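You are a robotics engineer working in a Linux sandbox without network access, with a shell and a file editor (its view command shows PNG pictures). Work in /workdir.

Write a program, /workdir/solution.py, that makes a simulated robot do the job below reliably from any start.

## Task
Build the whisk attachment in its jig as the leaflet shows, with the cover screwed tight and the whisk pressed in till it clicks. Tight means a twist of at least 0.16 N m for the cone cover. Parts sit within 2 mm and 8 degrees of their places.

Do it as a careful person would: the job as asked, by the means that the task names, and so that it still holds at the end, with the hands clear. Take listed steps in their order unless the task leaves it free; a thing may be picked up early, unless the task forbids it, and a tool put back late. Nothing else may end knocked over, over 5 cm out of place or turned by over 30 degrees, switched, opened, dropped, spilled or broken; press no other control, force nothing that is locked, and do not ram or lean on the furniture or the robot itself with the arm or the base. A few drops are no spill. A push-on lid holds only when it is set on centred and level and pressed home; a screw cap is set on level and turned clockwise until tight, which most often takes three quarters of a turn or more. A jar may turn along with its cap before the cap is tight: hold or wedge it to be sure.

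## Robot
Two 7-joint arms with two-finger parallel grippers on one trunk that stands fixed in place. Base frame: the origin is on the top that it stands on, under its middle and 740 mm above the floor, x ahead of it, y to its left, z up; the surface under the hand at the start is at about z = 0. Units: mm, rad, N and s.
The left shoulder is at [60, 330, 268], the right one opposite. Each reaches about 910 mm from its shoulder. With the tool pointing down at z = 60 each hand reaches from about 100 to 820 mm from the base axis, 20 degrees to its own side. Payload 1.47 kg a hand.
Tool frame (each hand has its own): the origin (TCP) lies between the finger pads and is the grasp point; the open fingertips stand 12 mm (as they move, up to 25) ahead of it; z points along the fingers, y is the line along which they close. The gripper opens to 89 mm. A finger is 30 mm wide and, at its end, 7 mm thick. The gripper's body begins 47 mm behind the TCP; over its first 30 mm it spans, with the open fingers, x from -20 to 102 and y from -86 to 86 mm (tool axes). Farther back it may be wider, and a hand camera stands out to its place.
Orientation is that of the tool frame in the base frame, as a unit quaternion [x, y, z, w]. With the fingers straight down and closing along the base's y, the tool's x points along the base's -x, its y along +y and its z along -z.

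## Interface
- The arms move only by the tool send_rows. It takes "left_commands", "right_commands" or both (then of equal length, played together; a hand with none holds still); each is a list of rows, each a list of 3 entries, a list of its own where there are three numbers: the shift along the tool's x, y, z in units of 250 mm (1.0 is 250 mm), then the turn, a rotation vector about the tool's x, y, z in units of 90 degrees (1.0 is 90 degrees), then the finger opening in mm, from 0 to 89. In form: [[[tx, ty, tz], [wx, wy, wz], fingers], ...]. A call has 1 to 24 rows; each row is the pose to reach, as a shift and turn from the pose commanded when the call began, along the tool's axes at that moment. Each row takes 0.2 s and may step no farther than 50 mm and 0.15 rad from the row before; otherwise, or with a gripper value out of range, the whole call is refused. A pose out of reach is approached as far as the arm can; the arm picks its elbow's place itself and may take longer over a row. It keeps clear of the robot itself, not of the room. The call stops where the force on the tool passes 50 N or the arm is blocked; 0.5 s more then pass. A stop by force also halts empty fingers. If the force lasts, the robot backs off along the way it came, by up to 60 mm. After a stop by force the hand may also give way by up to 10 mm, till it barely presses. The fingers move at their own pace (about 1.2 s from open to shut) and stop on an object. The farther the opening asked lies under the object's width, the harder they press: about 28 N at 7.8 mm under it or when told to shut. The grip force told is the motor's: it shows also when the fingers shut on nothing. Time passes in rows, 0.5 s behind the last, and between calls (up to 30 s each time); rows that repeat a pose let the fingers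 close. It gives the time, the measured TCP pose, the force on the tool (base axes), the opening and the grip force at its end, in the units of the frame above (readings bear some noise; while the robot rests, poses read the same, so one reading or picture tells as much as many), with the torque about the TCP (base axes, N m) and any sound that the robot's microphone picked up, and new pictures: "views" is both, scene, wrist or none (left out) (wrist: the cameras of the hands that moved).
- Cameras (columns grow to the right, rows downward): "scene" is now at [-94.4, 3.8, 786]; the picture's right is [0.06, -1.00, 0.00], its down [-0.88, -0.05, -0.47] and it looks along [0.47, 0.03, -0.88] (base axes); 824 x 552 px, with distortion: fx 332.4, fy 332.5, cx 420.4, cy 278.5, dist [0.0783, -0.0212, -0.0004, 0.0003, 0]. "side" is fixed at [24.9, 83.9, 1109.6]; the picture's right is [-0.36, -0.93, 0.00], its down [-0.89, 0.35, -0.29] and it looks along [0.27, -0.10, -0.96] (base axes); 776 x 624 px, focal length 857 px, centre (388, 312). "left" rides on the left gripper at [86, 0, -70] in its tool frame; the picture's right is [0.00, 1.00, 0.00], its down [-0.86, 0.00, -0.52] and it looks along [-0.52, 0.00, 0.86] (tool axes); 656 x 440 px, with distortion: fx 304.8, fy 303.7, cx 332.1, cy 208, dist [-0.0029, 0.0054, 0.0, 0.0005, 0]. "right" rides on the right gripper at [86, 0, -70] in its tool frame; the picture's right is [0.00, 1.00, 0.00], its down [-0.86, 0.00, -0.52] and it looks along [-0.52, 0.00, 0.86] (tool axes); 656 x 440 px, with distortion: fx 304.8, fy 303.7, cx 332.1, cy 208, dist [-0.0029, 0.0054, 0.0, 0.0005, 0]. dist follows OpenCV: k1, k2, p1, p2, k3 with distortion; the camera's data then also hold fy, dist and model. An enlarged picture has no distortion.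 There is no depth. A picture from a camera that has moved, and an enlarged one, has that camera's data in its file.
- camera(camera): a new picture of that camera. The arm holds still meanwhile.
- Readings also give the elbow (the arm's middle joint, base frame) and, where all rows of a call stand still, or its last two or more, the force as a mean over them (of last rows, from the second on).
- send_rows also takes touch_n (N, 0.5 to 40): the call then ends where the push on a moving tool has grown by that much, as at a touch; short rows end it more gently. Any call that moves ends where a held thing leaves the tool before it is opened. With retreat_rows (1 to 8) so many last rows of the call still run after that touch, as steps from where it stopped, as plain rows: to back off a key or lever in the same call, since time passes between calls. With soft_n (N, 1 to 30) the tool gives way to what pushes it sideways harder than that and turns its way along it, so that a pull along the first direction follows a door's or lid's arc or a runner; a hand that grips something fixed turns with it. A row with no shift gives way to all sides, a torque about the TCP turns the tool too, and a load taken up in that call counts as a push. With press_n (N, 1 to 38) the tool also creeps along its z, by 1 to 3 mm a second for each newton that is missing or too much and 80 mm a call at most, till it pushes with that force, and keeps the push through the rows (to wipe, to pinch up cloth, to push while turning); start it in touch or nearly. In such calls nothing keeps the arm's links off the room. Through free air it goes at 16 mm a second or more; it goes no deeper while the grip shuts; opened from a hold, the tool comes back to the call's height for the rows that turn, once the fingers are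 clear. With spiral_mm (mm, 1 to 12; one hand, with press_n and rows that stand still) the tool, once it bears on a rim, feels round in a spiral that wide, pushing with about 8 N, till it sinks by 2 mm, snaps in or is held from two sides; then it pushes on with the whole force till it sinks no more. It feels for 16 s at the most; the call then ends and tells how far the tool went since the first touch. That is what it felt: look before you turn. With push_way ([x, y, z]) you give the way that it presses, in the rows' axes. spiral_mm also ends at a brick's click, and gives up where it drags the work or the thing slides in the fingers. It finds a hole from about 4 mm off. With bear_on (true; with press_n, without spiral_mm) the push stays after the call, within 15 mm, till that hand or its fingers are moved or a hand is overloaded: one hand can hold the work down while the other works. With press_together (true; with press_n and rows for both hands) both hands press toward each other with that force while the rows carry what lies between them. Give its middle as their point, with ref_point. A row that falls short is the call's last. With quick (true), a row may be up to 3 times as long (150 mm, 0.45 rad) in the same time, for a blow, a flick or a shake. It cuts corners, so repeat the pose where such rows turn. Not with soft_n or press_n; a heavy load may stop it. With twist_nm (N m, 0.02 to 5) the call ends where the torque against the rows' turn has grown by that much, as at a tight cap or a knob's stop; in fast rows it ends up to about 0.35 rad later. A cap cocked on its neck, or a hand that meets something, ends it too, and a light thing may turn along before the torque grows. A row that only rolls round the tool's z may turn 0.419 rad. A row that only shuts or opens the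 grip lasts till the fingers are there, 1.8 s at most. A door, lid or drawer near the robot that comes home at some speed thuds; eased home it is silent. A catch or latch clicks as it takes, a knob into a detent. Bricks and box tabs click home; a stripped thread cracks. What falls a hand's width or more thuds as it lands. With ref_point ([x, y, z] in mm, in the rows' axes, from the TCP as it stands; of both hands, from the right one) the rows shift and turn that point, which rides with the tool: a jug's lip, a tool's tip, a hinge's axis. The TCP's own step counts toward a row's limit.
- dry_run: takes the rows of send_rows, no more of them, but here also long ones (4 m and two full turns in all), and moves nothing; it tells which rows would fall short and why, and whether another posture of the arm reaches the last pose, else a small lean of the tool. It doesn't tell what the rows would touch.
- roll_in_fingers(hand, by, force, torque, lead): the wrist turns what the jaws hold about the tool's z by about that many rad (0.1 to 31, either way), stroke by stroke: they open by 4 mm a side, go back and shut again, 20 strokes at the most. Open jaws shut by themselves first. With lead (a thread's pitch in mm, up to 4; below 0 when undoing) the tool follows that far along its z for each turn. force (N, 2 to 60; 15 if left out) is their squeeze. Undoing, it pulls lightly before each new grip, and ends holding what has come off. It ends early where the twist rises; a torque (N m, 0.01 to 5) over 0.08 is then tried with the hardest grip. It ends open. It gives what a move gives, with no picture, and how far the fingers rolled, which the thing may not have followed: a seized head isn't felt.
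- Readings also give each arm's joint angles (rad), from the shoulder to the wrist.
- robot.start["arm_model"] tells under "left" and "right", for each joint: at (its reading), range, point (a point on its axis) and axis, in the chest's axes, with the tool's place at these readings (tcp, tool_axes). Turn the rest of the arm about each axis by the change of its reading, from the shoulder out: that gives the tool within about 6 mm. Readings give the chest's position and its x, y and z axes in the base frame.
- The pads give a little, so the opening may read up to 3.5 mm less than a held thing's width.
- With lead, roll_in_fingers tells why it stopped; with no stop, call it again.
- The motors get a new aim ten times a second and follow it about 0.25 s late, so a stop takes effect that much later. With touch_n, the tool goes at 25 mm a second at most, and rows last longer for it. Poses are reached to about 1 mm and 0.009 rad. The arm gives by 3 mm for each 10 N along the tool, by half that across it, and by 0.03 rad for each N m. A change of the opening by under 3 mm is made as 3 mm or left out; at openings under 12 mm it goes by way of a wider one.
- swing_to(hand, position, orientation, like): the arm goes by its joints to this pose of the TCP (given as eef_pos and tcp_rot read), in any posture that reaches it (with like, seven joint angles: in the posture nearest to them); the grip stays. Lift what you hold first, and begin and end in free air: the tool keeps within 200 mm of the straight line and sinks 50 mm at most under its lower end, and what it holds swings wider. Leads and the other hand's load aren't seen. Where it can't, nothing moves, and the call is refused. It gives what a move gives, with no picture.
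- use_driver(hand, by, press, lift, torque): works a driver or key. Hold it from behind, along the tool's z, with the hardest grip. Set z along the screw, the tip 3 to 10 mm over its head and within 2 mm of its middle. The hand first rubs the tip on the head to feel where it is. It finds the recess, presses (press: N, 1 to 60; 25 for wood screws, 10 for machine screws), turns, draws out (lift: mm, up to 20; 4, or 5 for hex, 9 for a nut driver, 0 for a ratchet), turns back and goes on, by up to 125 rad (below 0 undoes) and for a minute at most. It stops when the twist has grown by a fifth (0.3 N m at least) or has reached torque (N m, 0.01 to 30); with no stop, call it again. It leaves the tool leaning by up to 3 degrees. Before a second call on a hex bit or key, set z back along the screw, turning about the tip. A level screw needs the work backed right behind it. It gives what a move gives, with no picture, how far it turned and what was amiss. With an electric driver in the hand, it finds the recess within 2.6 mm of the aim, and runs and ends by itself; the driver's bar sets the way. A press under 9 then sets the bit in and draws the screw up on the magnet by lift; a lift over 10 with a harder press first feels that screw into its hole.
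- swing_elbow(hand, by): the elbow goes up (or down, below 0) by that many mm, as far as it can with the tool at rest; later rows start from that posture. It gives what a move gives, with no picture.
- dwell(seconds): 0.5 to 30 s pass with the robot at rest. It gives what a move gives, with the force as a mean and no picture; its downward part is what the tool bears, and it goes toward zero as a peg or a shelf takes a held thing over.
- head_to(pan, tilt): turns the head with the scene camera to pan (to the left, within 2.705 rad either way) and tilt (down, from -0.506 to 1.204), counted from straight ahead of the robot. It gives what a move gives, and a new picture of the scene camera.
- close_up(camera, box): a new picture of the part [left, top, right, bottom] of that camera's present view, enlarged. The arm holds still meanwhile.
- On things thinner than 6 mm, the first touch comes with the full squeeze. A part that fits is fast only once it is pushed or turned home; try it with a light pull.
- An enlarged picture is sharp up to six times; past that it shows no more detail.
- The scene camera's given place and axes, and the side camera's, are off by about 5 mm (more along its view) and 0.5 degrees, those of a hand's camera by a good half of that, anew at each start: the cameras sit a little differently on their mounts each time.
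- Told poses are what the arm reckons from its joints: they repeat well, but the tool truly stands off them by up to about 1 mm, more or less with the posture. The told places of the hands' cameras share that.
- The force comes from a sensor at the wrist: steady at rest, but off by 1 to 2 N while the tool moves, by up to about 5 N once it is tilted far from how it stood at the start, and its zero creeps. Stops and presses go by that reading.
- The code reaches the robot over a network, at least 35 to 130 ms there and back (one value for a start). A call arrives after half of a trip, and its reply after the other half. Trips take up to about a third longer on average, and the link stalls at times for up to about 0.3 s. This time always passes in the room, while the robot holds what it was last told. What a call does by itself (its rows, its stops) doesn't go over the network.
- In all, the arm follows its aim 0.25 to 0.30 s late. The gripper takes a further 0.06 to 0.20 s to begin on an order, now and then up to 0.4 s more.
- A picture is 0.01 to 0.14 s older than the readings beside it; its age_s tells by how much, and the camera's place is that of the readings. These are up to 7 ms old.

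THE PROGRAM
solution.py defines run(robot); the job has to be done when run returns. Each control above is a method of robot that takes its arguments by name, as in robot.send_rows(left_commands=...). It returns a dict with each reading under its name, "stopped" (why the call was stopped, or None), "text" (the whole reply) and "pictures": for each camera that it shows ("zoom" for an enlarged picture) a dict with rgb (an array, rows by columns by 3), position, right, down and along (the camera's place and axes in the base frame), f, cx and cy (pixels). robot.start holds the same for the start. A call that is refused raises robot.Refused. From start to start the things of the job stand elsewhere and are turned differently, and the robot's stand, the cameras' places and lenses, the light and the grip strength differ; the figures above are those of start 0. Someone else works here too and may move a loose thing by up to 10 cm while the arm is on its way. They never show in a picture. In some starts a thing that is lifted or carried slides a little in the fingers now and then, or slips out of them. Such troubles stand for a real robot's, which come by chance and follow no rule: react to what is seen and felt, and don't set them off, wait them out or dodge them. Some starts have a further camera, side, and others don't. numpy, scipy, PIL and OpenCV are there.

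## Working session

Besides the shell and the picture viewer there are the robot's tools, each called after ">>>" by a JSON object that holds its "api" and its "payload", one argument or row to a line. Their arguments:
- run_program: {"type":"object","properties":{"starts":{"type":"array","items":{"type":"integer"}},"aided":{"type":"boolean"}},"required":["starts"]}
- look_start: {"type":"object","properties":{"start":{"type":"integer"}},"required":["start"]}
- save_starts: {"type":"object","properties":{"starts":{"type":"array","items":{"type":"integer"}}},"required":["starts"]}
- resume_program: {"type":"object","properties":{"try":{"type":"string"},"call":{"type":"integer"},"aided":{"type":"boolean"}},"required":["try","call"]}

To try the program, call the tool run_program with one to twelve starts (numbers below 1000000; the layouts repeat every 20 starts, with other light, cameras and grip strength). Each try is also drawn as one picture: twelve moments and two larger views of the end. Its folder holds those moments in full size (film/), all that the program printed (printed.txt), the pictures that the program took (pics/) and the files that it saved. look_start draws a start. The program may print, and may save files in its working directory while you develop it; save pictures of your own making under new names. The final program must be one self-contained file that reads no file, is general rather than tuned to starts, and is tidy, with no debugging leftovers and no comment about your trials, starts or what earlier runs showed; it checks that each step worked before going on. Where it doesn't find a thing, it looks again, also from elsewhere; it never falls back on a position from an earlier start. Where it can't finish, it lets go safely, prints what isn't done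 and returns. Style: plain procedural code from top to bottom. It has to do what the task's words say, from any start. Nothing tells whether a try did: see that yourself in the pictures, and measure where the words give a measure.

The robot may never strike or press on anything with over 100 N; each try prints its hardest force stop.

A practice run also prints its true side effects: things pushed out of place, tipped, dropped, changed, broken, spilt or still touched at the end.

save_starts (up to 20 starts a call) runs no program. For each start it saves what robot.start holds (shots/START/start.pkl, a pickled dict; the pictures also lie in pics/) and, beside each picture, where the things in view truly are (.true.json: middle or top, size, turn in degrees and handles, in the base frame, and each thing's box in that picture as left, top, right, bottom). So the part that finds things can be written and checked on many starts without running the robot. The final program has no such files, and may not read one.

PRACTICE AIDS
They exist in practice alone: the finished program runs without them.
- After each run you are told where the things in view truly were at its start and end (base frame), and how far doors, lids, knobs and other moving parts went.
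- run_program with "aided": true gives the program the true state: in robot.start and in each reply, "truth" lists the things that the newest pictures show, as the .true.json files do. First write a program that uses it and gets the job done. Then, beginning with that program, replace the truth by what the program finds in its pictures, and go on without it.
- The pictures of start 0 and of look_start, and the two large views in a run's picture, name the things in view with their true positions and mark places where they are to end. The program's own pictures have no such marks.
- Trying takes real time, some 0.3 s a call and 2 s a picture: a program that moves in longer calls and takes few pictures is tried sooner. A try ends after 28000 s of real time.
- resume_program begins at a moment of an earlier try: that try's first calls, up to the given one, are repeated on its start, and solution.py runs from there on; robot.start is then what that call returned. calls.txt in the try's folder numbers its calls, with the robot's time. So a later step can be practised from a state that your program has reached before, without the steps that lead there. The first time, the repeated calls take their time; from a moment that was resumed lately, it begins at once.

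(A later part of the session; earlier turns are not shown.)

```bash
cd /workdir && cat dev/src/50_find.py
```

```text
# ---------------------------------------------------------------- finding things

MAP_CORNER = np.array([-40.0, -700.0])
PROPPED = [1.24, 0.72]


def wide_view(robot, camera, whole, focal):
    """One large, sharp picture of what the camera faces, joined from six enlarged ones."""
    axes = np.stack([whole["right"], whole["down"], whole["along"]], 1)
    lens = np.array([[focal, 0, 1100], [0, focal, 500], [0, 0, 1.0]])
    canvas = np.zeros((1000, 2200, 3), np.uint8)
    for middle in [(x, y) for x in (0, -756, 756) for y in (-249, 249)]:
        corners = [whole["cx"], whole["cy"]] + whole["f"] / focal * (middle + np.outer([-1, 1], [406, 273]))
        box = np.clip(corners, 0, whole["rgb"].shape[1::-1]).ravel().tolist()
        tile = robot.close_up(camera=camera, box=box)["pictures"]["zoom"]
        rays = np.linalg.inv([[tile["f"], 0, tile["cx"] - 0.5], [0, tile["f"], tile["cy"] - 0.5], [0, 0, 1]])
        warp = lens @ axes.T @ np.stack([tile["right"], tile["down"], tile["along"]], 1) @ rays
        piece = cv2.warpPerspective(tile["rgb"], warp, canvas.shape[1::-1], borderMode=cv2.BORDER_REPLICATE)
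        inside = cv2.warpPerspective(np.ones(tile["rgb"].shape[:2], np.uint8), warp, canvas.shape[1::-1]) > 0
        shared = inside & (canvas.min(2) > 30) & (canvas.max(2) < 170)
        gain = np.median(canvas[shared] / (piece[shared] + 0.1), 0) if shared.sum() > 500 else 1
        fresh = inside & (canvas.max(2) == 0)
        canvas[fresh] = np.clip(piece[fresh] * gain, 1, 255)
    return make_view(dict(whole, rgb=canvas, f=focal, fy=focal, cx=1100.5, cy=500.5))


def bench_map(view):
    """The picture laid flat on the bench, a millimetre to the pixel, as the log of each colour over the bench's,
    and where it shows anything.  Rows count x and columns y from MAP_CORNER."""
    x, y = np.mgrid[:840, :1400] + MAP_CORNER[:, None, None]
    pixels = project(view, np.dstack([x, y, np.full(x.shape, 3.0)]))
    shown = within(view, pixels)
    flat = np.log(sample(cv2.blur(view["rgb"], (2, 2)), pixels + 0.5).astype(np.float32) + 6)
    view["bench"] = np.median(flat[shown & (x > 80) & (x < 560) & (np.abs(y) < 420)], 0)
    return (flat - view["bench"]) * shown[..., None], np.uint8(shown)


def map_cells(points):
    return np.int32(np.round(np.asarray(points)[:, :2] - MAP_CORNER))[:, ::-1]


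def disc_kernel(size):
    return cv2.getStructuringElement(cv2.MORPH_ELLIPSE, (size, size))


def quartered(image):
    return cv2.resize(image, None, fx=0.25, fy=0.25, interpolation=cv2.INTER_AREA)


def whiteness(flat):
    return np.clip((flat.mean(2) - 0.22) / 0.15, 0, 1) * (np.ptp(flat, axis=2) < 0.3)


def best_rectangle(mask, depth, width):
    """(score, level pose) of the rectangle that the mask fills most while it leaves the band round it empty."""
    small, found = quartered(mask), []
    x, y = 4.0 * np.mgrid[-30:31, -30:31]
    for turn in np.radians(np.r_[-87:91:3]):
        beyond = np.maximum(np.abs(x * np.cos(turn) + y * np.sin(turn)) - depth / 2,
                            np.abs(y * np.cos(turn) - x * np.sin(turn)) - width / 2)
        inner, band = beyond < 0, (beyond >= 0) & (beyond < 20)
        scores = cv2.filter2D(small, -1, inner / inner.sum() - band / band.sum(), borderType=cv2.BORDER_CONSTANT)
        _, score, _, (column, row) = cv2.minMaxLoc(scores)
        found.append((score, (np.r_[MAP_CORNER + 4 * np.array([row, column]) + 1.5, 0], spin(turn))))
    return max(found, key=first)


def cover_up(mask, view, pose, depth, width, height):
    """Blanks the place in the map that a box standing at the pose takes up."""
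    corners = np.array([(x * depth / 2, y * width / 2, z) for x in (-1, 1) for y in (-1, 1) for z in (0, height)])
    corners = on_plane(view, project(view, corners @ pose[1].T + np.r_[pose[0][:2], 0]), 3)
    cv2.fillConvexPoly(mask, cv2.convexHull(map_cells(corners)), 0)


def fit_top(view, name, pose, height):
    """Lays the top of the jig's plate or of the whisk holder on the picture, from its pose in the map."""
    middle = on_plane(view, project(view, pose[0] + 3 * UP), height)
    tries = [match(view, name, (middle, pose[1] @ spin(turn)), 12) for turn in np.linspace(-0.07, 0.07, 7)]
    return fit(view, name, max(tries, key=first)[1])


def find_jig(view):
    """The jig is a white plate with a blue ring."""
    flat, _ = bench_map(view)
    blue = np.clip((flat[..., 2] - flat[..., 0] - 0.4) / 0.2, 0, 1)
    near_blue = cv2.dilate(cv2.blur(blue, (9, 9)), np.ones((91, 91)))
    _, pose = best_rectangle(np.maximum(whiteness(flat), blue) * near_blue, 99, 125)
    pose, share = fit_top(view, "jig", pose, PLATE_TOP)
    if share < 0.4:
        raise Trouble("the jig isn't in sight")
    return pose


def leaflet_discs(view, outline):
    """The leaflet leans back from its foot, the side of its outline that faces the camera most, to the bench's wall."""
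    corners = cv2.approxPolyDP(cv2.convexHull(outline), 12, True)[:, 0, ::-1] + MAP_CORNER
    sides = []
    for a, b in zip(corners, np.roll(corners, 1, 0)):
        inward = (b - a)[::-1] * [1, -1]
        inward = inward * np.sign(inward @ (corners.mean(0) - a))
        sides.append((inward @ (a - view["eye"][:2]), (a + b) / 2, bearing_of(inward)))
    _, foot, turn = max(sides, key=first)
    depth, aside = ((outline[:, 0, ::-1] + MAP_CORNER - foot) @ spin(turn)[:2, :2]).T
    middle = (aside[depth < 18].min() + aside[depth < 18].max()) / 2
    blocks = np.array([(x, middle + y, 9, min(2 * x + 12, 270))
                       for x in range(2, 200, 12) for y in np.linspace(-206, 206, 36)]
                      + [(300, middle + y, 120, 100) for y in range(-780, 781, 60)])
    return np.c_[blocks[:, :2] @ spin(turn)[:2, :2].T + foot, blocks[:, 2:]]


def find_furniture(view, jig):
    """The discs that stand for the jig, the whisk holder and the leaflet; the map; where in it parts may show."""
    flat, free = bench_map(view)
    white, blocks = whiteness(flat), [jig_discs(jig)]
    cover_up(free, view, jig, 101, 129, PLATE_TOP)
    cover_up(free, view, jig, 62, 62, stack_top())
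    cover_up(free, view, (np.array([34, 0, 0]), np.eye(3)), 148, 72, 0)
    cover_up(free, view, (np.zeros(3), np.eye(3)), 90, 120, 0)
    score, holder = best_rectangle(white * free, 68, 132)
    if score > 0.6:
        holder, _ = fit_top(view, "holder", holder, HOLDER_TOP)
        blocks.append(slab(holder, 64, 134, HOLDER_TOP + 1))
        cover_up(free, view, holder, 66, 136, HOLDER_TOP)
    solid = cv2.morphologyEx(np.uint8(white * free > 0.5), cv2.MORPH_CLOSE, np.ones((7, 7)))
    cv2.drawContours(solid, cv2.findContours(solid, cv2.RETR_EXTERNAL, cv2.CHAIN_APPROX_SIMPLE)[0], -1, 1, -1)
    solid = cv2.morphologyEx(solid, cv2.MORPH_OPEN, disc_kernel(31))
    for outline in cv2.findContours(solid, cv2.RETR_EXTERNAL, cv2.CHAIN_APPROX_SIMPLE)[0]:
        if cv2.contourArea(outline) > 20000:
            cv2.drawContours(free, [outline], -1, 0, -1)
            cv2.drawContours(free, [outline], -1, 0, 9)
            if outline[:, 0, 1].max() + MAP_CORNER[0] > 500:
                blocks.append(leaflet_discs(view, outline))
    return np.vstack(blocks), flat, free


def blots(flat, free):
    """(middle, half its extent) of each patch of the map that stands out from the bench.  Thin shadows and broad
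    areas don't count, and long patches come in pieces."""
    ground = np.uint8(np.clip(quartered(flat * free[..., None]) * 100 + 128, 0, 255))
    odd = flat - cv2.resize(cv2.medianBlur(ground, 31), flat.shape[1::-1]) / 100 + 1.28
    dark = cv2.morphologyEx(np.uint8(odd.mean(2) < -0.27) * free, cv2.MORPH_OPEN, disc_kernel(5))
    vivid = np.uint8((odd.mean(2) > 0.27) | (np.ptp(odd, axis=2) > 0.25)) * free
    vivid = cv2.morphologyEx(vivid, cv2.MORPH_OPEN, np.ones((2, 2)))
    odd = cv2.morphologyEx(dark | vivid, cv2.MORPH_CLOSE, disc_kernel(7))
    odd = cv2.morphologyEx(odd, cv2.MORPH_TOPHAT, np.ones((111, 111)))
    _, labels, stats, _ = cv2.connectedComponentsWithStats(odd)
    pieces = [np.float32(np.argwhere(labels[top:top + height, left:left + width] == label) + [top, left] + MAP_CORNER)
              for label, (left, top, width, height, area) in enumerate(stats) if label and area > 40]
    found = []
    while pieces:
        points = pieces.pop()
        middle, half = cv2.minEnclosingCircle(points)
        if half > 52:
            beyond = (points - middle) @ np.linalg.svd(points - middle, full_matrices=False)[2][0] > 0
            pieces += [points[beyond], points[~beyond]]
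        elif len(points) > 40 and middle[0] > 15 and abs(middle[1]) < 660 and np.linalg.norm(middle) < 800:
            found.append((np.r_[middle, 3], half))
    return found


def merit_of(view, name, pose):
    """About 1 where the part truly is: by its edges, by its colour and, from afar, by the plain bench round it."""
    part, edges = PARTS[name], seen_edges(view, name, pose)
    size = pixels_per_mm(view, pose[0])
    if len(edges) < 25 or not within(view, project(view, middle_of(name, pose)), 0.7 * part["radius"] * size):
        return -1.0
    pixels = edge_normals(view, edges, pose)[0]
    hull = cv2.convexHull(np.int32(np.round(pixels)))
    left, top = np.maximum(hull.min((0, 1)) - int(5 * size), 0)
    right, bottom = hull.max((0, 1)) + int(5 * size)
    shades = np.log(view["rgb"][top:bottom, left:right] + 6.0) - view["bench"]
    shades = np.dstack([shades.mean(2), shades[..., 0] - shades[..., 1], shades[..., 2] - shades[..., 1]])
    outside = cv2.fillConvexPoly(np.ones(shades.shape[:2], np.uint8), hull - [left, top], 0)
    outside = cv2.distanceTransform(outside, cv2.DIST_L2, 3) / size
    inner, band = shades[outside == 0], shades[(outside > 2) & (outside < 4.5)]
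    colour = np.r_[np.percentile(inner[:, 0], 75), inner[:, 1:].mean(0)]
    spread = np.r_[0.3, 0.03 + 0.15 * np.abs(part["colour"][1:]).max() * np.ones(2)]
    shown = len(edges) / len(seen_edges(dict(view, solids=[], fingers=[]), name, pose))
    merit = accord(*agreement(view, name, pose)) / part["usual"][not upright(pose)] * min(1, shown + 0.4)
    if "fingers" not in view:
        crowded = np.sum((band[:, 0] > 0.35) | (np.abs(band[:, 1:]).max(1) > 0.25)) / max(len(band), 1)
        merit = min(merit, 1.1) - 0.8 * crowded
    usual = np.array(part["colour"])
    if lying(pose):
        usual[1:] *= np.clip(colour[1:] @ usual[1:] / (usual[1:] @ usual[1:]), 0.35, 1.5)
    return merit - 0.03 * np.sum(((colour - usual) / spread) ** 2)


def rest_match(view, name, spot, radius, angles, fineness=3.0):
    """(score, pose, angles) of the part resting near the spot at these angles: turn, slant and twist about its axis."""
    position, rotation = resting(name, spot, angles[0], angles[1])
    return *match(view, name, (position, rotation @ spin(angles[2])), radius, fineness), np.array(angles)


def search(view, name, spot, radius, slant):
    """(merit, pose): where within radius mm of the spot the part agrees best with the picture at about this slant."""
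    period = TURN / PARTS[name]["folds"] if PARTS[name]["folds"] else 0
    twists, changes, tries = np.unique(np.arange(6) * period / 6), [], []
    starts = [[(0, slant, twist) for twist in twists]]
    if abs(slant) != QUARTER:
        turns = np.arange(0, np.pi, TURN / (8 if slant > 1 else 24))
        starts = [[(half + turn, slant, twist) for turn in turns for twist in twists[::3]] for half in (0, np.pi)]
        changes = np.diag([0.13 / np.cos(slant), 0.08, period / 4])[:2 + bool(period)]
    for group in starts:
        _, pose, angles = max((rest_match(view, name, spot, radius, angles, 1.6 if len(changes) else 3)
                               for angles in group), key=first)
        for size, change in itertools.product((1, 1, 0.5, 0.25), changes):
            middle = np.r_[middle_of(name, pose)[:2], spot[2]]
            _, pose, angles = max((rest_match(view, name, middle, 3, angles + k * size * change, 1.6 / size ** 0.5)
                                   for k in (0, -1, 1)), key=first)
        if merit_of(view, name, pose) > 0.1:
            pose, _ = locate(view, name, pose, 2)
        tries.append((merit_of(view, name, pose), pose))
    return max(tries, key=first)


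def another_gear(view, name, pose):
    """Whether a small gear at this pose would show just where a known one does, which looks the same from above."""
    others = state["fitted"] + [thing for thing in state["loose"] if thing["name"] != name]
    top = along(pose, PARTS[name]["height"])
    return PARTS[name]["folds"] == 12 and any(
        np.linalg.norm(project(view, along(thing["pose"], PARTS[thing["name"]]["height"])) - project(view, top))
        < 7 * pixels_per_mm(view, top) for thing in others if PARTS[thing["name"]]["folds"] == 12)


def search_closely(view, name, spots, radius):
    """(merit, pose) of the part near one of the spots in a hand's picture, be it standing, propped up or fallen."""
    view["bench"] = np.log(np.median(view["rgb"][:len(view["rgb"]) * 2 // 3:4, ::4], (0, 1)) + 6)
    tries = []
    for slants in ([QUARTER], PROPPED + PARTS[name]["slants"]):
        tries += [search(view, name, spot, radius, slant) for spot in spots for slant in slants]
        tries = [(-1.0 if another_gear(view, name, pose) else merit, pose) for merit, pose in tries]
        if max(tries, key=first)[0] > 0.9 and all(spot[2] == 0 for spot in spots):
            return max(tries, key=first)
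    for merit, pose in sorted(tries, key=first)[-3:]:
        for reach in (2.5, 1.5) if merit > 0 else ():
            pose, _ = fit(view, name, pose, rise=4, lean=0.1, reach=reach)
        if not another_gear(view, name, pose):
            tries.append((merit_of(view, name, pose) - 0.03, pose))
    return max(tries, key=first)


def lying_whisk(spot, turn, twist, blocks):
    """The pose of the whisk with its middle over spot, its balloon on the bench and its ferrule on what lies there."""
    steps, way = np.arange(0, 46, 3.0), spin(turn)[:2, 0]
    under = np.where(gaps(spot[:2] + np.outer(steps - 79.5, way), blocks) < -1, blocks[:, 3], 0).max(1)
    slant = np.min((21.5 - np.minimum(under, 17) - np.where(steps < 10, 2.5, 7)) / (125 - steps))
    position, rotation = resting("whisk", spot, turn, slant)
    return np.r_[position[:2], 21.5 - 125 * slant], rotation @ spin(twist)


def search_whisk(view, spot, turn, blocks):
    """(merit, pose) of the whisk that lies roughly with its middle over spot and its balloon that way."""
    for radius, turns, twists in ((18, np.linspace(-0.16, 0.16, 9), 3), (7, np.linspace(-0.03, 0.03, 5), 7)):
        score, pose = max((match(view, "whisk", lying_whisk(spot, turn + more, twist, blocks), radius, 1.6)
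                           for more in turns for twist in np.arange(twists) * TURN / 8 / twists), key=first)
        spot, turn = middle_of("whisk", pose), bearing_of(pose[1][:, 2])
    return score / PARTS["whisk"]["usual"], pose


def whisk_hints(view, flat, free):
    """(middle, turn) for the places of the map where most fine edges run as the whisk's wires would."""
    shown = cv2.circle(cv2.dilate(free, np.ones((41, 41))), map_cells([state["jig"][0]])[0].tolist(), 95, 1, -1)
    field = edge_field(dict(image=cv2.GaussianBlur(flat * 80, (0, 0), 0.7)), 1)[0] * shown[..., None]
    field = cv2.GaussianBlur(quartered(field), (0, 0), 0.7)
    edges, turns, scores = part_edges("whisk", np.array([-900.0, 0, 80]), True), np.arange(36) * TURN / 36, []
    for turn in turns:
        rows, columns = (spin(turn)[:2, :2] @ [edges[:, 2] - 79.5, edges[:, 1]] / 4 + 23.5).astype(int)
        kernel = np.zeros((47, 47, 2), np.float32)
        np.add.at(kernel, (rows, columns), doubled((spin(turn)[:2, :2] @ [edges[:, 5], edges[:, 4]]).T * [1, -1]))
        scores.append(sum(cv2.filter2D(field[..., k], -1, kernel[..., k], borderType=cv2.BORDER_CONSTANT)
                          for k in (0, 1)))
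    scores, hints = np.array(scores), []
    for _ in range(8):
        k, row, column = np.unravel_index(scores.argmax(), scores.shape)
        middle = np.r_[MAP_CORNER + 4 * np.array([row, column]) + 1.5, 3]
        ferrule, balloon = (on_plane(view, project(view, middle + way * spin(turns[k])[:, 0]), z)
                            for way, z in ((-45, 10), (45, 22)))
        hints.append(((ferrule + balloon) / 2, bearing_of(balloon - ferrule)))
        scores[np.arange(k - 3, k + 4) % 36, max(row - 12, 0):row + 13, max(column - 12, 0):column + 13] = 0
    return hints


def loose_ones(name):
    return [thing for thing in state["loose"] if thing["name"] == name]


def missing_parts():
    names = ORDER[len(state["fitted"]):]
    for thing in state["loose"]:
        names.remove(thing["name"])
    return names


def vacant(own):
    """Whether these discs keep off the robot, the leaflet, the wall, the jig's middle and the loose things.
    The whisk's wires may pass over them."""
    blocks = [discs(thing["name"], thing["pose"]) for thing in state["loose"] if thing["name"] != "whisk"]
    blocks += [[[*along(thing["pose"], height)[:2], 1, 0] for height in range(10, 46, 5)]
               for thing in state["loose"] if thing["name"] == "whisk"]
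    blocks += [tall_furniture(), [*state["jig"][0][:2], 30, 0]]
    return apart(own, np.vstack(blocks)) > -3 and trunk_room(own) > -7


def doubt(name, spot, radius):
    """What speaks against a place where the part was looked for in vain."""
    return 0.35 * sum(other == name and np.linalg.norm((place - spot)[:2]) < radius
                      for other, place in state["looked in vain"])


def unclaimed(view, free):
    """The free part of the map without the places where the known loose things show."""
    free = free.copy()
    for thing in state["loose"]:
        (position, rotation), edges = thing["pose"], seen_edges(view, thing["name"], thing["pose"])
        edges = edges[edges[:, 2] < 55]
        if len(edges):
            hull = cv2.convexHull(map_cells(on_plane(view, project(view, edges[:, :3] @ rotation.T + position), 3)))
            cv2.drawContours(cv2.fillConvexPoly(free, hull, 0), [hull], -1, 0, 5)
    return free


def has_room(name, pose):
    """Whether the part can be at this pose.  One that doesn't stand may rest on other things."""
    return vacant(discs(name, pose) * [1, 1, 0.4 if askew(pose) else 1, 1])


def sightings(view, name, spots, slants):
    """(merit, name, pose) of the part at these patches of the map, from where it was lost outward."""
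    part, lost, found = PARTS[name], state["last had"].get(name, state["jig"][0]), []
    for spot, half in sorted(spots, key=lambda blot: np.linalg.norm((blot[0] - lost)[:2])):
        middle = on_plane(view, project(view, spot), part["height"] / 2) * [1, 1, 0]
        for slant in slants if half > 0.55 * part["radius"] else []:
            merit, pose = search(view, name, middle, max(half - part["radius"], 0) + 8, slant)
            found += [(merit - doubt(name, middle, half + 15), name, pose)] * bool(has_room(name, pose))
        if missing_parts() == [name] and max(found, key=first, default=[0])[0] > 0.9:
            break
    return found


def note_parts(view, flat, free):
    """Adds the missing parts that the picture shows to the loose things: first standing ones, then fallen ones."""
    if "whisk" in missing_parts():
        merit, pose = max((search_whisk(view, spot, turn, obstacles())
                           for spot, turn in whisk_hints(view, flat, free)), key=first)
        if merit > 0.85:
            state["loose"].append(dict(name="whisk", pose=pose))
    tries = []
    for fallen, least in ((False, 0.75), (True, 0.5)):
        spots = [(spot, half) for spot, half in blots(flat, unclaimed(view, free))
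                 if half > 36 or vacant(np.array([[*spot[:2], 5, 0]]))]
        for name in sorted(set(missing_parts()) - {"whisk"}):
            tries += sightings(view, name, spots, PROPPED + PARTS[name]["slants"] if fallen else [QUARTER])
        for merit, name, pose in sorted(tries, key=lambda found: -found[0] - PARTS[found[1]]["radius"] / 100):
            if merit > least and name in missing_parts() and has_room(name, pose):
                state["loose"].append(dict(name=name, pose=pose))


def calibrate(robot, hand, jig):
    """Looks at the jig from several sides to learn how the hand's camera sits.  Gives the jig as this hand has it."""
    views, poses = [], []
    nearest = azimuth(hand, jig[0]) + SIDE[hand] * np.radians(25)
    for turn, back, height in ((0, 10, 170), (0, 30, 105), (1.1, 30, 105), (2.2, 30, 105)):
        yaw = nearest + SIDE[hand] * turn
        travel(robot, hand, np.r_[jig[0] + spin(yaw) @ [back, 0, height], yaw, 0], OPEN, rest=3)
        views.append(hand_view(robot, hand, jig[0], 78))
        pose, share = locate(views[-1], "jig", jig, 25 if not poses else 10, rise=5)
        pose, share = fit(views[-1], "jig", pose, rise=5, lean=0.01, reach=4)
        if share < 0.4:
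            raise Trouble("the jig isn't where it was seen")
        poses.append(pose)
        jig = (np.r_[pose[0][:2], PLATE_TOP], spin(heading(pose[1])))
    start = unknown = np.r_[np.zeros(6), jig[0][:2], heading(jig[1])]
    marks = []
    for view, pose in zip(views, poses):
        edges = seen_edges(view, "jig", pose)
        marks.append((view, edges[:, :3]) + snap(view, edges, pose, 2))

    def misses(trial):
        return np.concatenate([
            weight * ((project(remounted(view, trial[:6]), points @ spin(trial[8]).T + [*trial[6:8], PLATE_TOP])
                       - found) * normals).sum(1) for view, points, found, normals, weight in marks])

    for soft in (8, 4, 2, 1, 1):
        unknown = solve(misses, start, [3, 3, 3, 0.003, 0.003, 0.003, 20, 20, 0.2], unknown, soft)
    state[hand]["mount"] = state[hand]["mount"] + unknown[:6]
    return np.r_[unknown[6:8], PLATE_TOP], spin(unknown[8])


def look_closely(robot, name, centre):
    """Looks from two sides for a part that may have fallen on something near centre.  Says whether it was found."""
    hand, blocks, tries = nearer_hand(centre), obstacles(), [(0.0, None)]
    park(robot, OTHER[hand])
    for yaw in easy_yaw(hand, centre) + SIDE[hand] * np.array([0, 1.7]):
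        pose = lifted_clear(hand, np.r_[(centre + spin(yaw) @ [50, 0, 0])[:2], 150, yaw, 0], OPEN, 30)
        if arm_room(hand, pose) < 20 or max(tries, key=first)[0] > 0.9:
            continue
        travel(robot, hand, pose, OPEN, rest=3)
        for quarter in itertools.product((-37, 37), (-37, 37), [0]):
            middle = np.r_[centre[:2], 15] + quarter
            view = hand_view(robot, hand, middle, 50 + PARTS[name]["radius"])
            view["solids"] = [(thing["name"], thing["pose"]) for thing in state["fitted"]
                              if thing["name"] in ("cup", "cover")]
            spots = [floor_at(middle + shift, blocks) for shift in itertools.product((-25, 0, 25), (-25, 0, 25), [0])]
            merit, found = search_closely(view, name, [spot * [1, 1, spot[2] < 70] for spot in spots], 17)
            tries.append((merit - doubt(name, middle_of(name, found), 20), found))
    merit, found = max(tries, key=first)
    if merit > 0.6:
        state["loose"].append(dict(name=name, pose=found))
    return merit > 0.6


def look_around(robot, name):
    """Looks for a part with the hands' cameras where the head's can't see: by the mast, the arms and the jig.
    Says whether it was found."""
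    jig = state["jig"][0]
    for x, y, yaw in ((230, 60, 3.3), (jig[0] + 40, 170, 1.2), (300, 470, 3.0), (jig[0] - 40, 400, 0.6)):
        for hand, side in SIDE.items():
            park(robot, OTHER[hand])
            pose = lifted_clear(hand, np.array([x, side * y, 250, side * yaw, 0]), OPEN, 30)
            pose[3] = side * np.clip(yaw, side * azimuth(hand, pose) + 0.3, 9)
            travel(robot, hand, pose, OPEN, rest=3)
            view = wide_view(robot, hand, robot.camera(camera=hand)["pictures"][hand], 1100)
            view = remounted(view, state[hand]["mount"])
            flat, free = bench_map(view)
            for finger in np.split(finger_points(OPEN)[finger_points(OPEN)[:, 1].argsort()], 2):
                outline = on_plane(view, project(view, here(hand)[:3] + finger @ tool_axes(here(hand)).T), 3)
                cv2.fillConvexPoly(free, cv2.convexHull(map_cells(outline)), 0)
            note_parts(view, flat, cv2.erode(free, disc_kernel(9)))
            if loose_ones(name):
                return True
    return False


def survey(robot):
    """Looks over the bench and notes where everything is.  The first time it also measures the jig with both hands."""
    for hand in SIDE:
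        park(robot, hand, FOLDED)
    pan = state["pan"]
    view = wide_view(robot, "scene", robot.head_to(pan=pan, tilt=1.09)["pictures"]["scene"], 1400)
    for hand in SIDE:
        park(robot, hand, READY)
    if state["jig"] is None:
        state["pan"] = 0.2 - 0.4 * (pan > 0)
        seen = find_jig(view)
        state["furniture"] = find_furniture(view, seen)[0]
        for hand in SIDE:
            park(robot, OTHER[hand])
            state[hand]["jig"] = calibrate(robot, hand, seen)
        state.update(jig=state["right"]["jig"], head_error=state["right"]["jig"][0] - seen[0], pan=pan)
    view["eye"] = view["eye"] + state["head_error"] * [1, 1, 0]
    state["furniture"], flat, free = find_furniture(view, state["jig"])
    plain = cv2.medianBlur(free * np.uint8((np.abs(flat.mean(2)) < 0.4) & (np.ptp(flat, axis=2) < 0.2)), 5)
    state.update(loose=[], plain=cv2.distanceTransform(plain, cv2.DIST_L2, 3))
    note_parts(view, flat, free)
    state.update(surveyed=True, untouched=True)
```

```bash
cd /workdir && sed -n 1,330p dev/src/60_steps.py
```

```text
# ---------------------------------------------------------------- taking things and putting them down

STEEPEST_LEAN = 1.2
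FINGER_ROOM = 1.5


def held_pose(hand):
    """Where the held part is now."""
    (position, axes), (offset, rotation) = measured_frame(hand), state[hand]["held"]["pose"]
    return position + axes @ offset, axes @ rotation


def note_held(hand, name, pose):
    position, axes = measured_frame(hand)
    state[hand]["held"] = dict(name=name, pose=((pose[0] - position) @ axes, axes.T @ pose[1]),
                               width=reading(hand, "width"))
    state["last had"][name] = position


def carrying(hand, position, yaw, lean):
    """The hand's pose that brings the middle of the held part's underside to position."""
    pose = np.array([0, 0, 0, yaw, lean])
    return np.r_[position - tool_axes(pose) @ state[hand]["held"]["pose"][0], yaw, lean]


def upright_lean(hand):
    """The lean at which the held part stands upright.  One held by its ends counts as taken from its far end."""
    axis = state[hand]["held"]["pose"][1][:, 2]
    return np.arctan2(axis[0], -axis[2]) if abs(axis[1]) < 0.7 else -QUARTER


def sideways_yaws(hand, point):
    """Yaws at which the wrist stays high while the fingers lean far over."""
    return azimuth(hand, point) + SIDE[hand] * np.radians([115, 95, 75, 135])


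def whisk_yaws(hand):
    """The yaws at which this hand has room to hold the whisk upright over the jig."""
    spot = state["jig"][0]
    poses = [np.r_[spot + spin(yaw) @ [20, 0, 100], yaw, 1.45] for yaw in sideways_yaws(hand, spot)]
    return [pose[3] for pose in poses
            if arm_room(hand, pose) > 20 and clearance(hand_points(pose, 40), state["furniture"]) > 20]


def holds_on(thing):
    """The ways to have the thing between the fingers, each with its price.  A hold gives a height on the thing and
    its width there, how far that point lies from the middle of the fingertips' end (edge: along the tool's x; depth:
    behind it), the fingers' turn from closing across the thing, their lean, and how far they may stay short (play).
    A fallen thing is best taken at the fingers' far edge, so that it can be set on its foot."""
    part, holds = PARTS[thing["name"]], []
    leans = {0: 0, -0.2: 60, -0.4: 65, 0.4: 70, -0.7: 75, 0.7: 80, 0.95: 90, STEEPEST_LEAN: 95}
    if upright(thing["pose"]):
        edges = [(lean, np.clip(-30 * lean, -13, 10), price) for lean, price in leans.items()]
        return [dict(height=part["hold"], width=part["width"], edge=edge, depth=0, turn=0, lean=lean, play=2.5,
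                     price=price) for lean, edge, price in edges + [(-0.5, -9, 100), (-0.7, -9, 110)]]
    for rank, (height, width) in enumerate(part["waists"]):
        holds.append(dict(height=height, width=width, turn=0, price=40 * rank ** 2, play=min(6, width / 5),
                          edge=min(height, 11) - 15, depth=min(7, 2 + width / 5)))
    if thing["name"] == "whisk":
        holds = [dict(hold, depth=4 + hold["width"] / 5, play=hold["play"] + 2) for hold in holds]
    else:
        leans = {-0.45: 0, -0.3: 20, -0.15: 40, 0: 60, 0.4: 150, 0.8: 200}
        if abs(thing["pose"][1][2, 2]) < 0.25:
            holds.append(dict(holds[0], height=part["height"] / 2, width=part["height"], edge=-10, turn=QUARTER,
                              price=260))
    return [dict(hold, lean=lean, price=hold["price"] + price) for hold in holds for lean, price in leans.items()]


def grasp_pose(thing, hold, yaw, blocks):
    """Where the hand takes the thing, and how far it had to keep over that for the bench and what lies low on it."""
    pose, point = np.array([0, 0, 0, yaw, hold["lean"]]), along(thing["pose"], hold["height"])
    pose[:3] = point - tool_axes(pose) @ [hold["edge"], 0, tip_reach(hold["width"]) - hold["depth"]]
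    points = np.vstack([hand_points(pose, hold["width"] + more) for more in (0, 14)])
    lift = max(0, lift_needed(points, blocks[blocks[:, 3] < point[2] + 1], 1) + 1.4)
    return raised(pose, lift), lift


def grasp_yaws(thing, hold):
    """A yaw at which the fingers close across the thing, and the step to the next such yaw.  A cup that is upside
    down is taken with its lugs aslant: they are then neither under the fingers nor on the bench when it is turned."""
    position, rotation = thing["pose"]
    if askew(thing["pose"]):
        return bearing_of(-rotation[:, 2]) + hold["turn"], TURN / 2
    if thing["name"] == "cup" and lying(thing["pose"]):
        return bearing_of(rotation[:, 0]) + TURN / 8, QUARTER
    return azimuth(nearer_hand(position), position), TURN / 20


def grasp_choices(thing):
    """The ways to take the thing, the best first."""
    axis, middle, choices = thing["pose"][1][:, 2], middle_of(thing["name"], thing["pose"]), []
    blocks = obstacles(but=thing)
    blocks = blocks[gaps(middle[None], blocks)[0] < 290]
    for hand, hold in itertools.product(SIDE, holds_on(thing)):
        toll = np.linalg.norm(middle[:2] - SHOULDER[hand]) / 10 + hold["price"]
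        toll += 150 * (thing["name"] == "whisk" and not whisk_yaws(hand))
        for yaw in wrist_yaws(hand, middle, *grasp_yaws(thing, hold)):
            pose, lift = grasp_pose(thing, hold, yaw, blocks)
            room, backwards = arm_room(hand, pose), lying(thing["pose"]) and spin(yaw)[:, 0] @ axis > 0.5
            if room < -8 or lift > hold["play"] or ruled_out(hand, pose):
                continue
            cost = (toll + 200 * backwards + max(0, 40 - room) + 8 * max(0, 10 - room)
                    + 4 * abs(yaw - easy_yaw(hand, state["jig"][0])))
            for opening, more in ((hold["width"] + 14, 0), (hold["width"] + 7, 10)):
                gap = min(clearance(hand_points(pose, wide), blocks) for wide in (opening, hold["width"]))
                more += 4 * max(0, 10 - gap) + 500 * (gap < FINGER_ROOM) + 60 * max(0, -gap)
                choices.append(dict(cost=cost + more, gap=gap, hand=hand, pose=pose, opening=opening, hold=hold))
    return sorted(choices, key=lambda choice: choice["cost"])


def first_to_take(thing):
    """The thing itself or, where others lie on the jig or leave the fingers no room, the one to put aside first."""
    others = [(other, discs(other["name"], other["pose"])) for other in state["loose"] if other is not thing]
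    jig, own, chain = np.array([[*state["jig"][0][:2], 58, 0]]), discs(thing["name"], thing["pose"]), []
    thing = next((other for other, blocks in others
                  if apart(blocks, jig) < 0 or other["name"] == "whisk" and apart(blocks, own) < 15), thing)
    while thing and len(chain) < 3:
        choices, own = grasp_choices(thing), discs(thing["name"], thing["pose"])
        chain.append((choices[0]["gap"] if choices else -99, thing))
        others = [(other, blocks) for other, blocks in others if other is not thing]
        if choices:
            points = hand_points(choices[0]["pose"], choices[0]["opening"])
            thing = next((other for other, blocks in others if clearance(points, blocks) < FINGER_ROOM), None)
        else:
            thing = next((other for other, blocks in others if apart(blocks, own) < 30), None)
    return max(chain, key=first)[1]


def best_grasp(robot, thing):
    """The best way to take the thing that the robot says it can reach, if there is one."""
    refusals = sum(len(state[hand]["out of reach"]) for hand in SIDE)
    for choice in grasp_choices(thing):
        if sum(len(state[hand]["out of reach"]) for hand in SIDE) > refusals + 25:
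            break
        park(robot, OTHER[choice["hand"]])
        if in_reach(robot, choice["hand"], choice["pose"], choice["opening"]):
            return choice
    return None


def choose_grasp(robot, thing):
    """How to take the thing.  Where no way seems open, it is first measured from where an arm has room."""
    spot = middle_of(thing["name"], thing["pose"])
    choice, hand = best_grasp(robot, thing), nearer_hand(spot)
    if choice is None:
        poses = [lifted_clear(hand, np.r_[(spot + spin(yaw) @ [back, 0, 0])[:2], 150, yaw, 0], OPEN, 30)
                 for back in (50, -50, -140) for yaw in wrist_yaws(hand, spot, 0, TURN / 12)]
        park(robot, OTHER[hand])
        travel(robot, hand, max(poses, key=lambda pose: min(arm_room(hand, pose), 25) - pose[2] / 10), OPEN, rest=3)
        inspect(robot, hand, thing)
        choice = best_grasp(robot, thing)
    if choice is None:
        state["looked in vain"].append((thing["name"], spot))
        raise Trouble(f"no hand reaches the {thing['name']}")
    return choice["hand"], choice["pose"], choice["opening"], choice["hold"], choice["gap"]


def part_view(robot, hand, name, pose, margin):
    """A picture from the hand of the place where a part should be, with the fitted parts that may hide it."""
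    part = PARTS[name]
    span = min(part["height"], 90)
    view = hand_view(robot, hand, along(pose, span / 2), part["radius"] + 0.3 * span + margin)
    view["solids"] = [(thing["name"], thing["pose"]) for thing in state["fitted"] if thing["pose"] is not pose
                      and np.linalg.norm(thing["pose"][0][:2] - pose[0][:2]) < 80]
    return view


def inspect(robot, hand, thing):
    """Measures the loose thing from close by, standing or not."""
    name, spot = thing["name"], middle_of(thing["name"], thing["pose"])
    view = part_view(robot, hand, name, thing["pose"], 14)
    if name == "whisk":
        merit, pose = search_whisk(view, spot, bearing_of(thing["pose"][1][:, 2]), obstacles(but=thing))
        pose, _ = fit(view, name, pose, rise=1, lean=0.01)
    else:
        floor = spot[2] - middle_of(name, resting(name, 0 * spot, 0, QUARTER - tilt(thing["pose"][1])))[2]
        merit, pose = search_closely(view, name, [np.r_[spot[:2], floor * (floor > 3)]], 14)
        if merit < 0.8:
            known, _ = locate(view, name, thing["pose"], 10, rise=1, lean=0.05)
            merit, pose = max((merit, pose), (merit_of(view, name, known), known), key=first)
    if merit < 0.5:
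        state["looked in vain"].append((name, spot))
        state["last had"].setdefault(name, spot)
        raise Trouble(f"the {name} isn't where it was seen")
    thing["pose"] = pose


def grip(robot, hand, name, found, height, width):
    """Shuts the fingers on the part, which they draw into their middle."""
    opening = width - PARTS[name]["squeeze"] if "squeeze" in PARTS[name] else SHUT
    send(robot, hand, still(opening))
    if opening and reading(hand, "grasp_force") < 1:
        send(robot, hand, still(opening + 5))
        send(robot, hand, still(opening - 0.7))
    if not width - 4 < reading(hand, "width") < width + 8:
        let_go(robot, hand)
        raise Trouble(f"the fingers didn't shut on the {name}")
    position, axes = measured_frame(hand)
    note_held(hand, name, (found[0] + axes[:, 1] * ((position - along(found, height)) @ axes[:, 1]), found[1]))


def let_go(robot, hand):
    """Opens the fingers a little and lifts them off."""
    state[hand]["held"] = None
    send(robot, hand, still(min(reading(hand, "width") + 4.5, OPEN)))
    move(robot, hand, [raised(here(hand), 8)], step=8)
    send(robot, hand, still(min(reading(hand, "width") + 5, OPEN), 1))


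def take(robot, wanted):
    """Takes the loose thing, or else what is in its way, after a look from close by.  Gives the hand and the name."""
    for _ in range(4):
        thing = first_to_take(wanted)
        name, (hand, pose, opening, hold, gap) = thing["name"], choose_grasp(robot, thing)
        top, before = discs(name, thing["pose"])[:, 3].max(), thing["pose"][1][:, 2]
        hover = raised(pose, top + 24 - hand_points(pose, opening)[:, 2].min())
        travel(robot, hand, lifted_clear(hand, hover, opening, 10), opening)
        inspect(robot, hand, thing)
        (yaw, period), blocks = grasp_yaws(thing, hold), obstacles(but=thing)
        turn = wrap(yaw - pose[3], period)
        pose, lift = grasp_pose(thing, hold, pose[3] + turn, blocks)
        if (thing["pose"][1][:, 2] @ before > 0.93 and abs(turn) < 0.4 and lift < hold["play"] + 1
                and clearance(hand_points(pose, opening), blocks) > min(0, gap - 2)):
            break
    else:
        raise Trouble(f"the fingers have no room at the {name}")
    near = raised(pose, min(top, pose[2] + 10) + 5 - hand_points(pose, opening)[:, 2].min())
    near = lifted_clear(hand, near, opening, 3)
    if not move(robot, hand, [np.r_[pose[:2], here(hand)[2] - 8, pose[3:]], near], step=20):
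        move(robot, hand, [pose], step=5, touch_n=4)
    if here(hand)[2] > pose[2] + 2.5:
        state[hand]["out of reach"].append(pose)
        raise Trouble(f"the fingers didn't get down to the {name}")
    grip(robot, hand, name, thing["pose"], hold["height"], hold["width"])
    state.update(loose=[other for other in state["loose"] if other is not thing], untouched=False)
    return hand, name


def check_held(robot, hand):
    """Measures how the part sits in the fingers, where it may have slid or tipped."""
    name, guess = state[hand]["held"]["name"], held_pose(hand)
    part, across = PARTS[name], measured_frame(hand)[1][:, 1]
    view = dict(part_view(robot, hand, name, guess, 7), solids=[])
    squeeze = ("squeeze" in part) * (1 - (reading(hand, "width") + 0.35) / part["width"])
    squash = np.eye(3) - squeeze * np.outer(across, across)
    rise, tries = {"seal": 0.01, "whisk": 0.6}.get(name, 2), []
    for tip in (0, -0.2, 0.2, -0.45, 0.45):
        position, rotation = nudged(guess, np.r_[0, 0, 0, tip * across], min(part["height"] / 2, 26))
        pose, share = locate(view, name, (position, squash @ rotation), 8 if tries else 4, rise, 0.03)
        tries.append((share, pose))
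        if share > (0.55 if name == "whisk" else 0.68):
            break
    share, (position, rotation) = max(tries, key=first)
    if share < 0.45:
        raise Trouble(f"the {name} isn't to be seen in the fingers")
    u, _, v = np.linalg.svd(np.linalg.inv(squash) @ rotation)
    note_held(hand, name, (position, u @ v))
    if name == "whisk":
        offset, rotation = state[hand]["held"]["pose"]
        level = Rotation.align_vectors([rotation[:, 2] * [1, 0, 1]], [rotation[:, 2]])[0].as_matrix()
        state[hand]["held"]["pose"] = (offset * [1, 0, 1], level @ rotation)


def free_place(robot, hand):
    """The hand's pose for setting the held part down near by, clear of all else and as upright as can be.
    The whisk stays lying; what was taken from its far end is turned round."""
    held, blocks, jig = state[hand]["held"], obstacles(), state["jig"][0]
    width, lean = reading(hand, "width"), upright_lean(hand)
    backwards = -2.2 < lean < -0.8
    if held["name"] == "whisk":
        lean -= np.sign(lean) * (QUARTER - 0.125)
    else:
        lean = 0 if backwards else min(lean + TURN * (lean < -0.8), STEEPEST_LEAN)
    wanted = SHOULDER[OTHER[hand]] if held["name"] == "whisk" and not whisk_yaws(hand) else here(hand)[:2]
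    spots = [np.array([x, y, 0.0]) for x in range(160, 580, 25) for y in range(-475, 500, 25)]
    spots.sort(key=lambda spot: np.linalg.norm(spot[:2] - wanted) + 0.5 * np.linalg.norm(spot - jig)
               - 2 * gaps(spot[None], tall_furniture()).min(initial=170))
    for margin, room in ((40, 75), (22, 40)):
        for spot in spots:
            for yaw in sideways_yaws(hand, spot)[1:3] + SIDE[hand] * np.pi * backwards:
                pose = carrying(hand, spot, yaw, lean)
                rotation = tool_axes(pose) @ held["pose"][1]
                own = discs(held["name"], (spot, rotation))
                columns, rows = np.clip(map_cells(own), 0, [1399, 839]).T
                if (state["plain"][rows, columns] - own[:, 2]).min() < 8 or apart(own, blocks) < margin:
                    continue
                pose = raised(pose, -hand_points(pose, width, held)[:, 2].min())
                if (min(arm_room(hand, pose), arm_room(hand, np.r_[spot[:2], 40, yaw, 0])) > room
                        and trunk_room(hand_points(pose, width, held)) > margin
                        and clearance(hand_points(pose, width + 10), blocks) > margin / 2
                        and in_reach(robot, hand, pose, state[hand]["opening"])):
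                    return pose
    raise Trouble(f"there is no room to put the {held['name']} down")


def put_down(robot, hand):
    """Sets the held part down on a free piece of the bench."""
    name = state[hand]["held"]["name"]
    move(robot, hand, [lifted_clear(hand, here(hand), reading(hand, "width"), 6)], step=6)
    goal = free_place(robot, hand)
    travel(robot, hand, raised(goal, 14))
    fingertips = hand_points(goal, reading(hand, "width"))[:, 2].min()
    move(robot, hand, [raised(goal, -3 - fingertips)], step=2.5, touch_n=3)
    pose = held_pose(hand)
    spot, turn = middle_of(name, pose), bearing_of(pose[1][:, 2])
    let_go(robot, hand)
    if name == "whisk":
        pose = lying_whisk(spot, turn, 0, obstacles())
    else:
        pose = resting(name, spot * [1, 1, 0], turn, QUARTER if pose[1][2, 2] > 0.6 else 0)
    state["loose"].append(dict(name=name, pose=pose))


# ---------------------------------------------------------------- fitting the parts

THREAD_LEAD = 3.0
SEAL_RIM = 9.3
TIGHT = 0.23


def note_fitted(name, pose):
    state["fitted"].append(dict(name=name, pose=pose))
    state["last had"].pop(name, None)


def last_fitted(name):
    return [thing for thing in state["fitted"] if thing["name"] == name][-1]
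```

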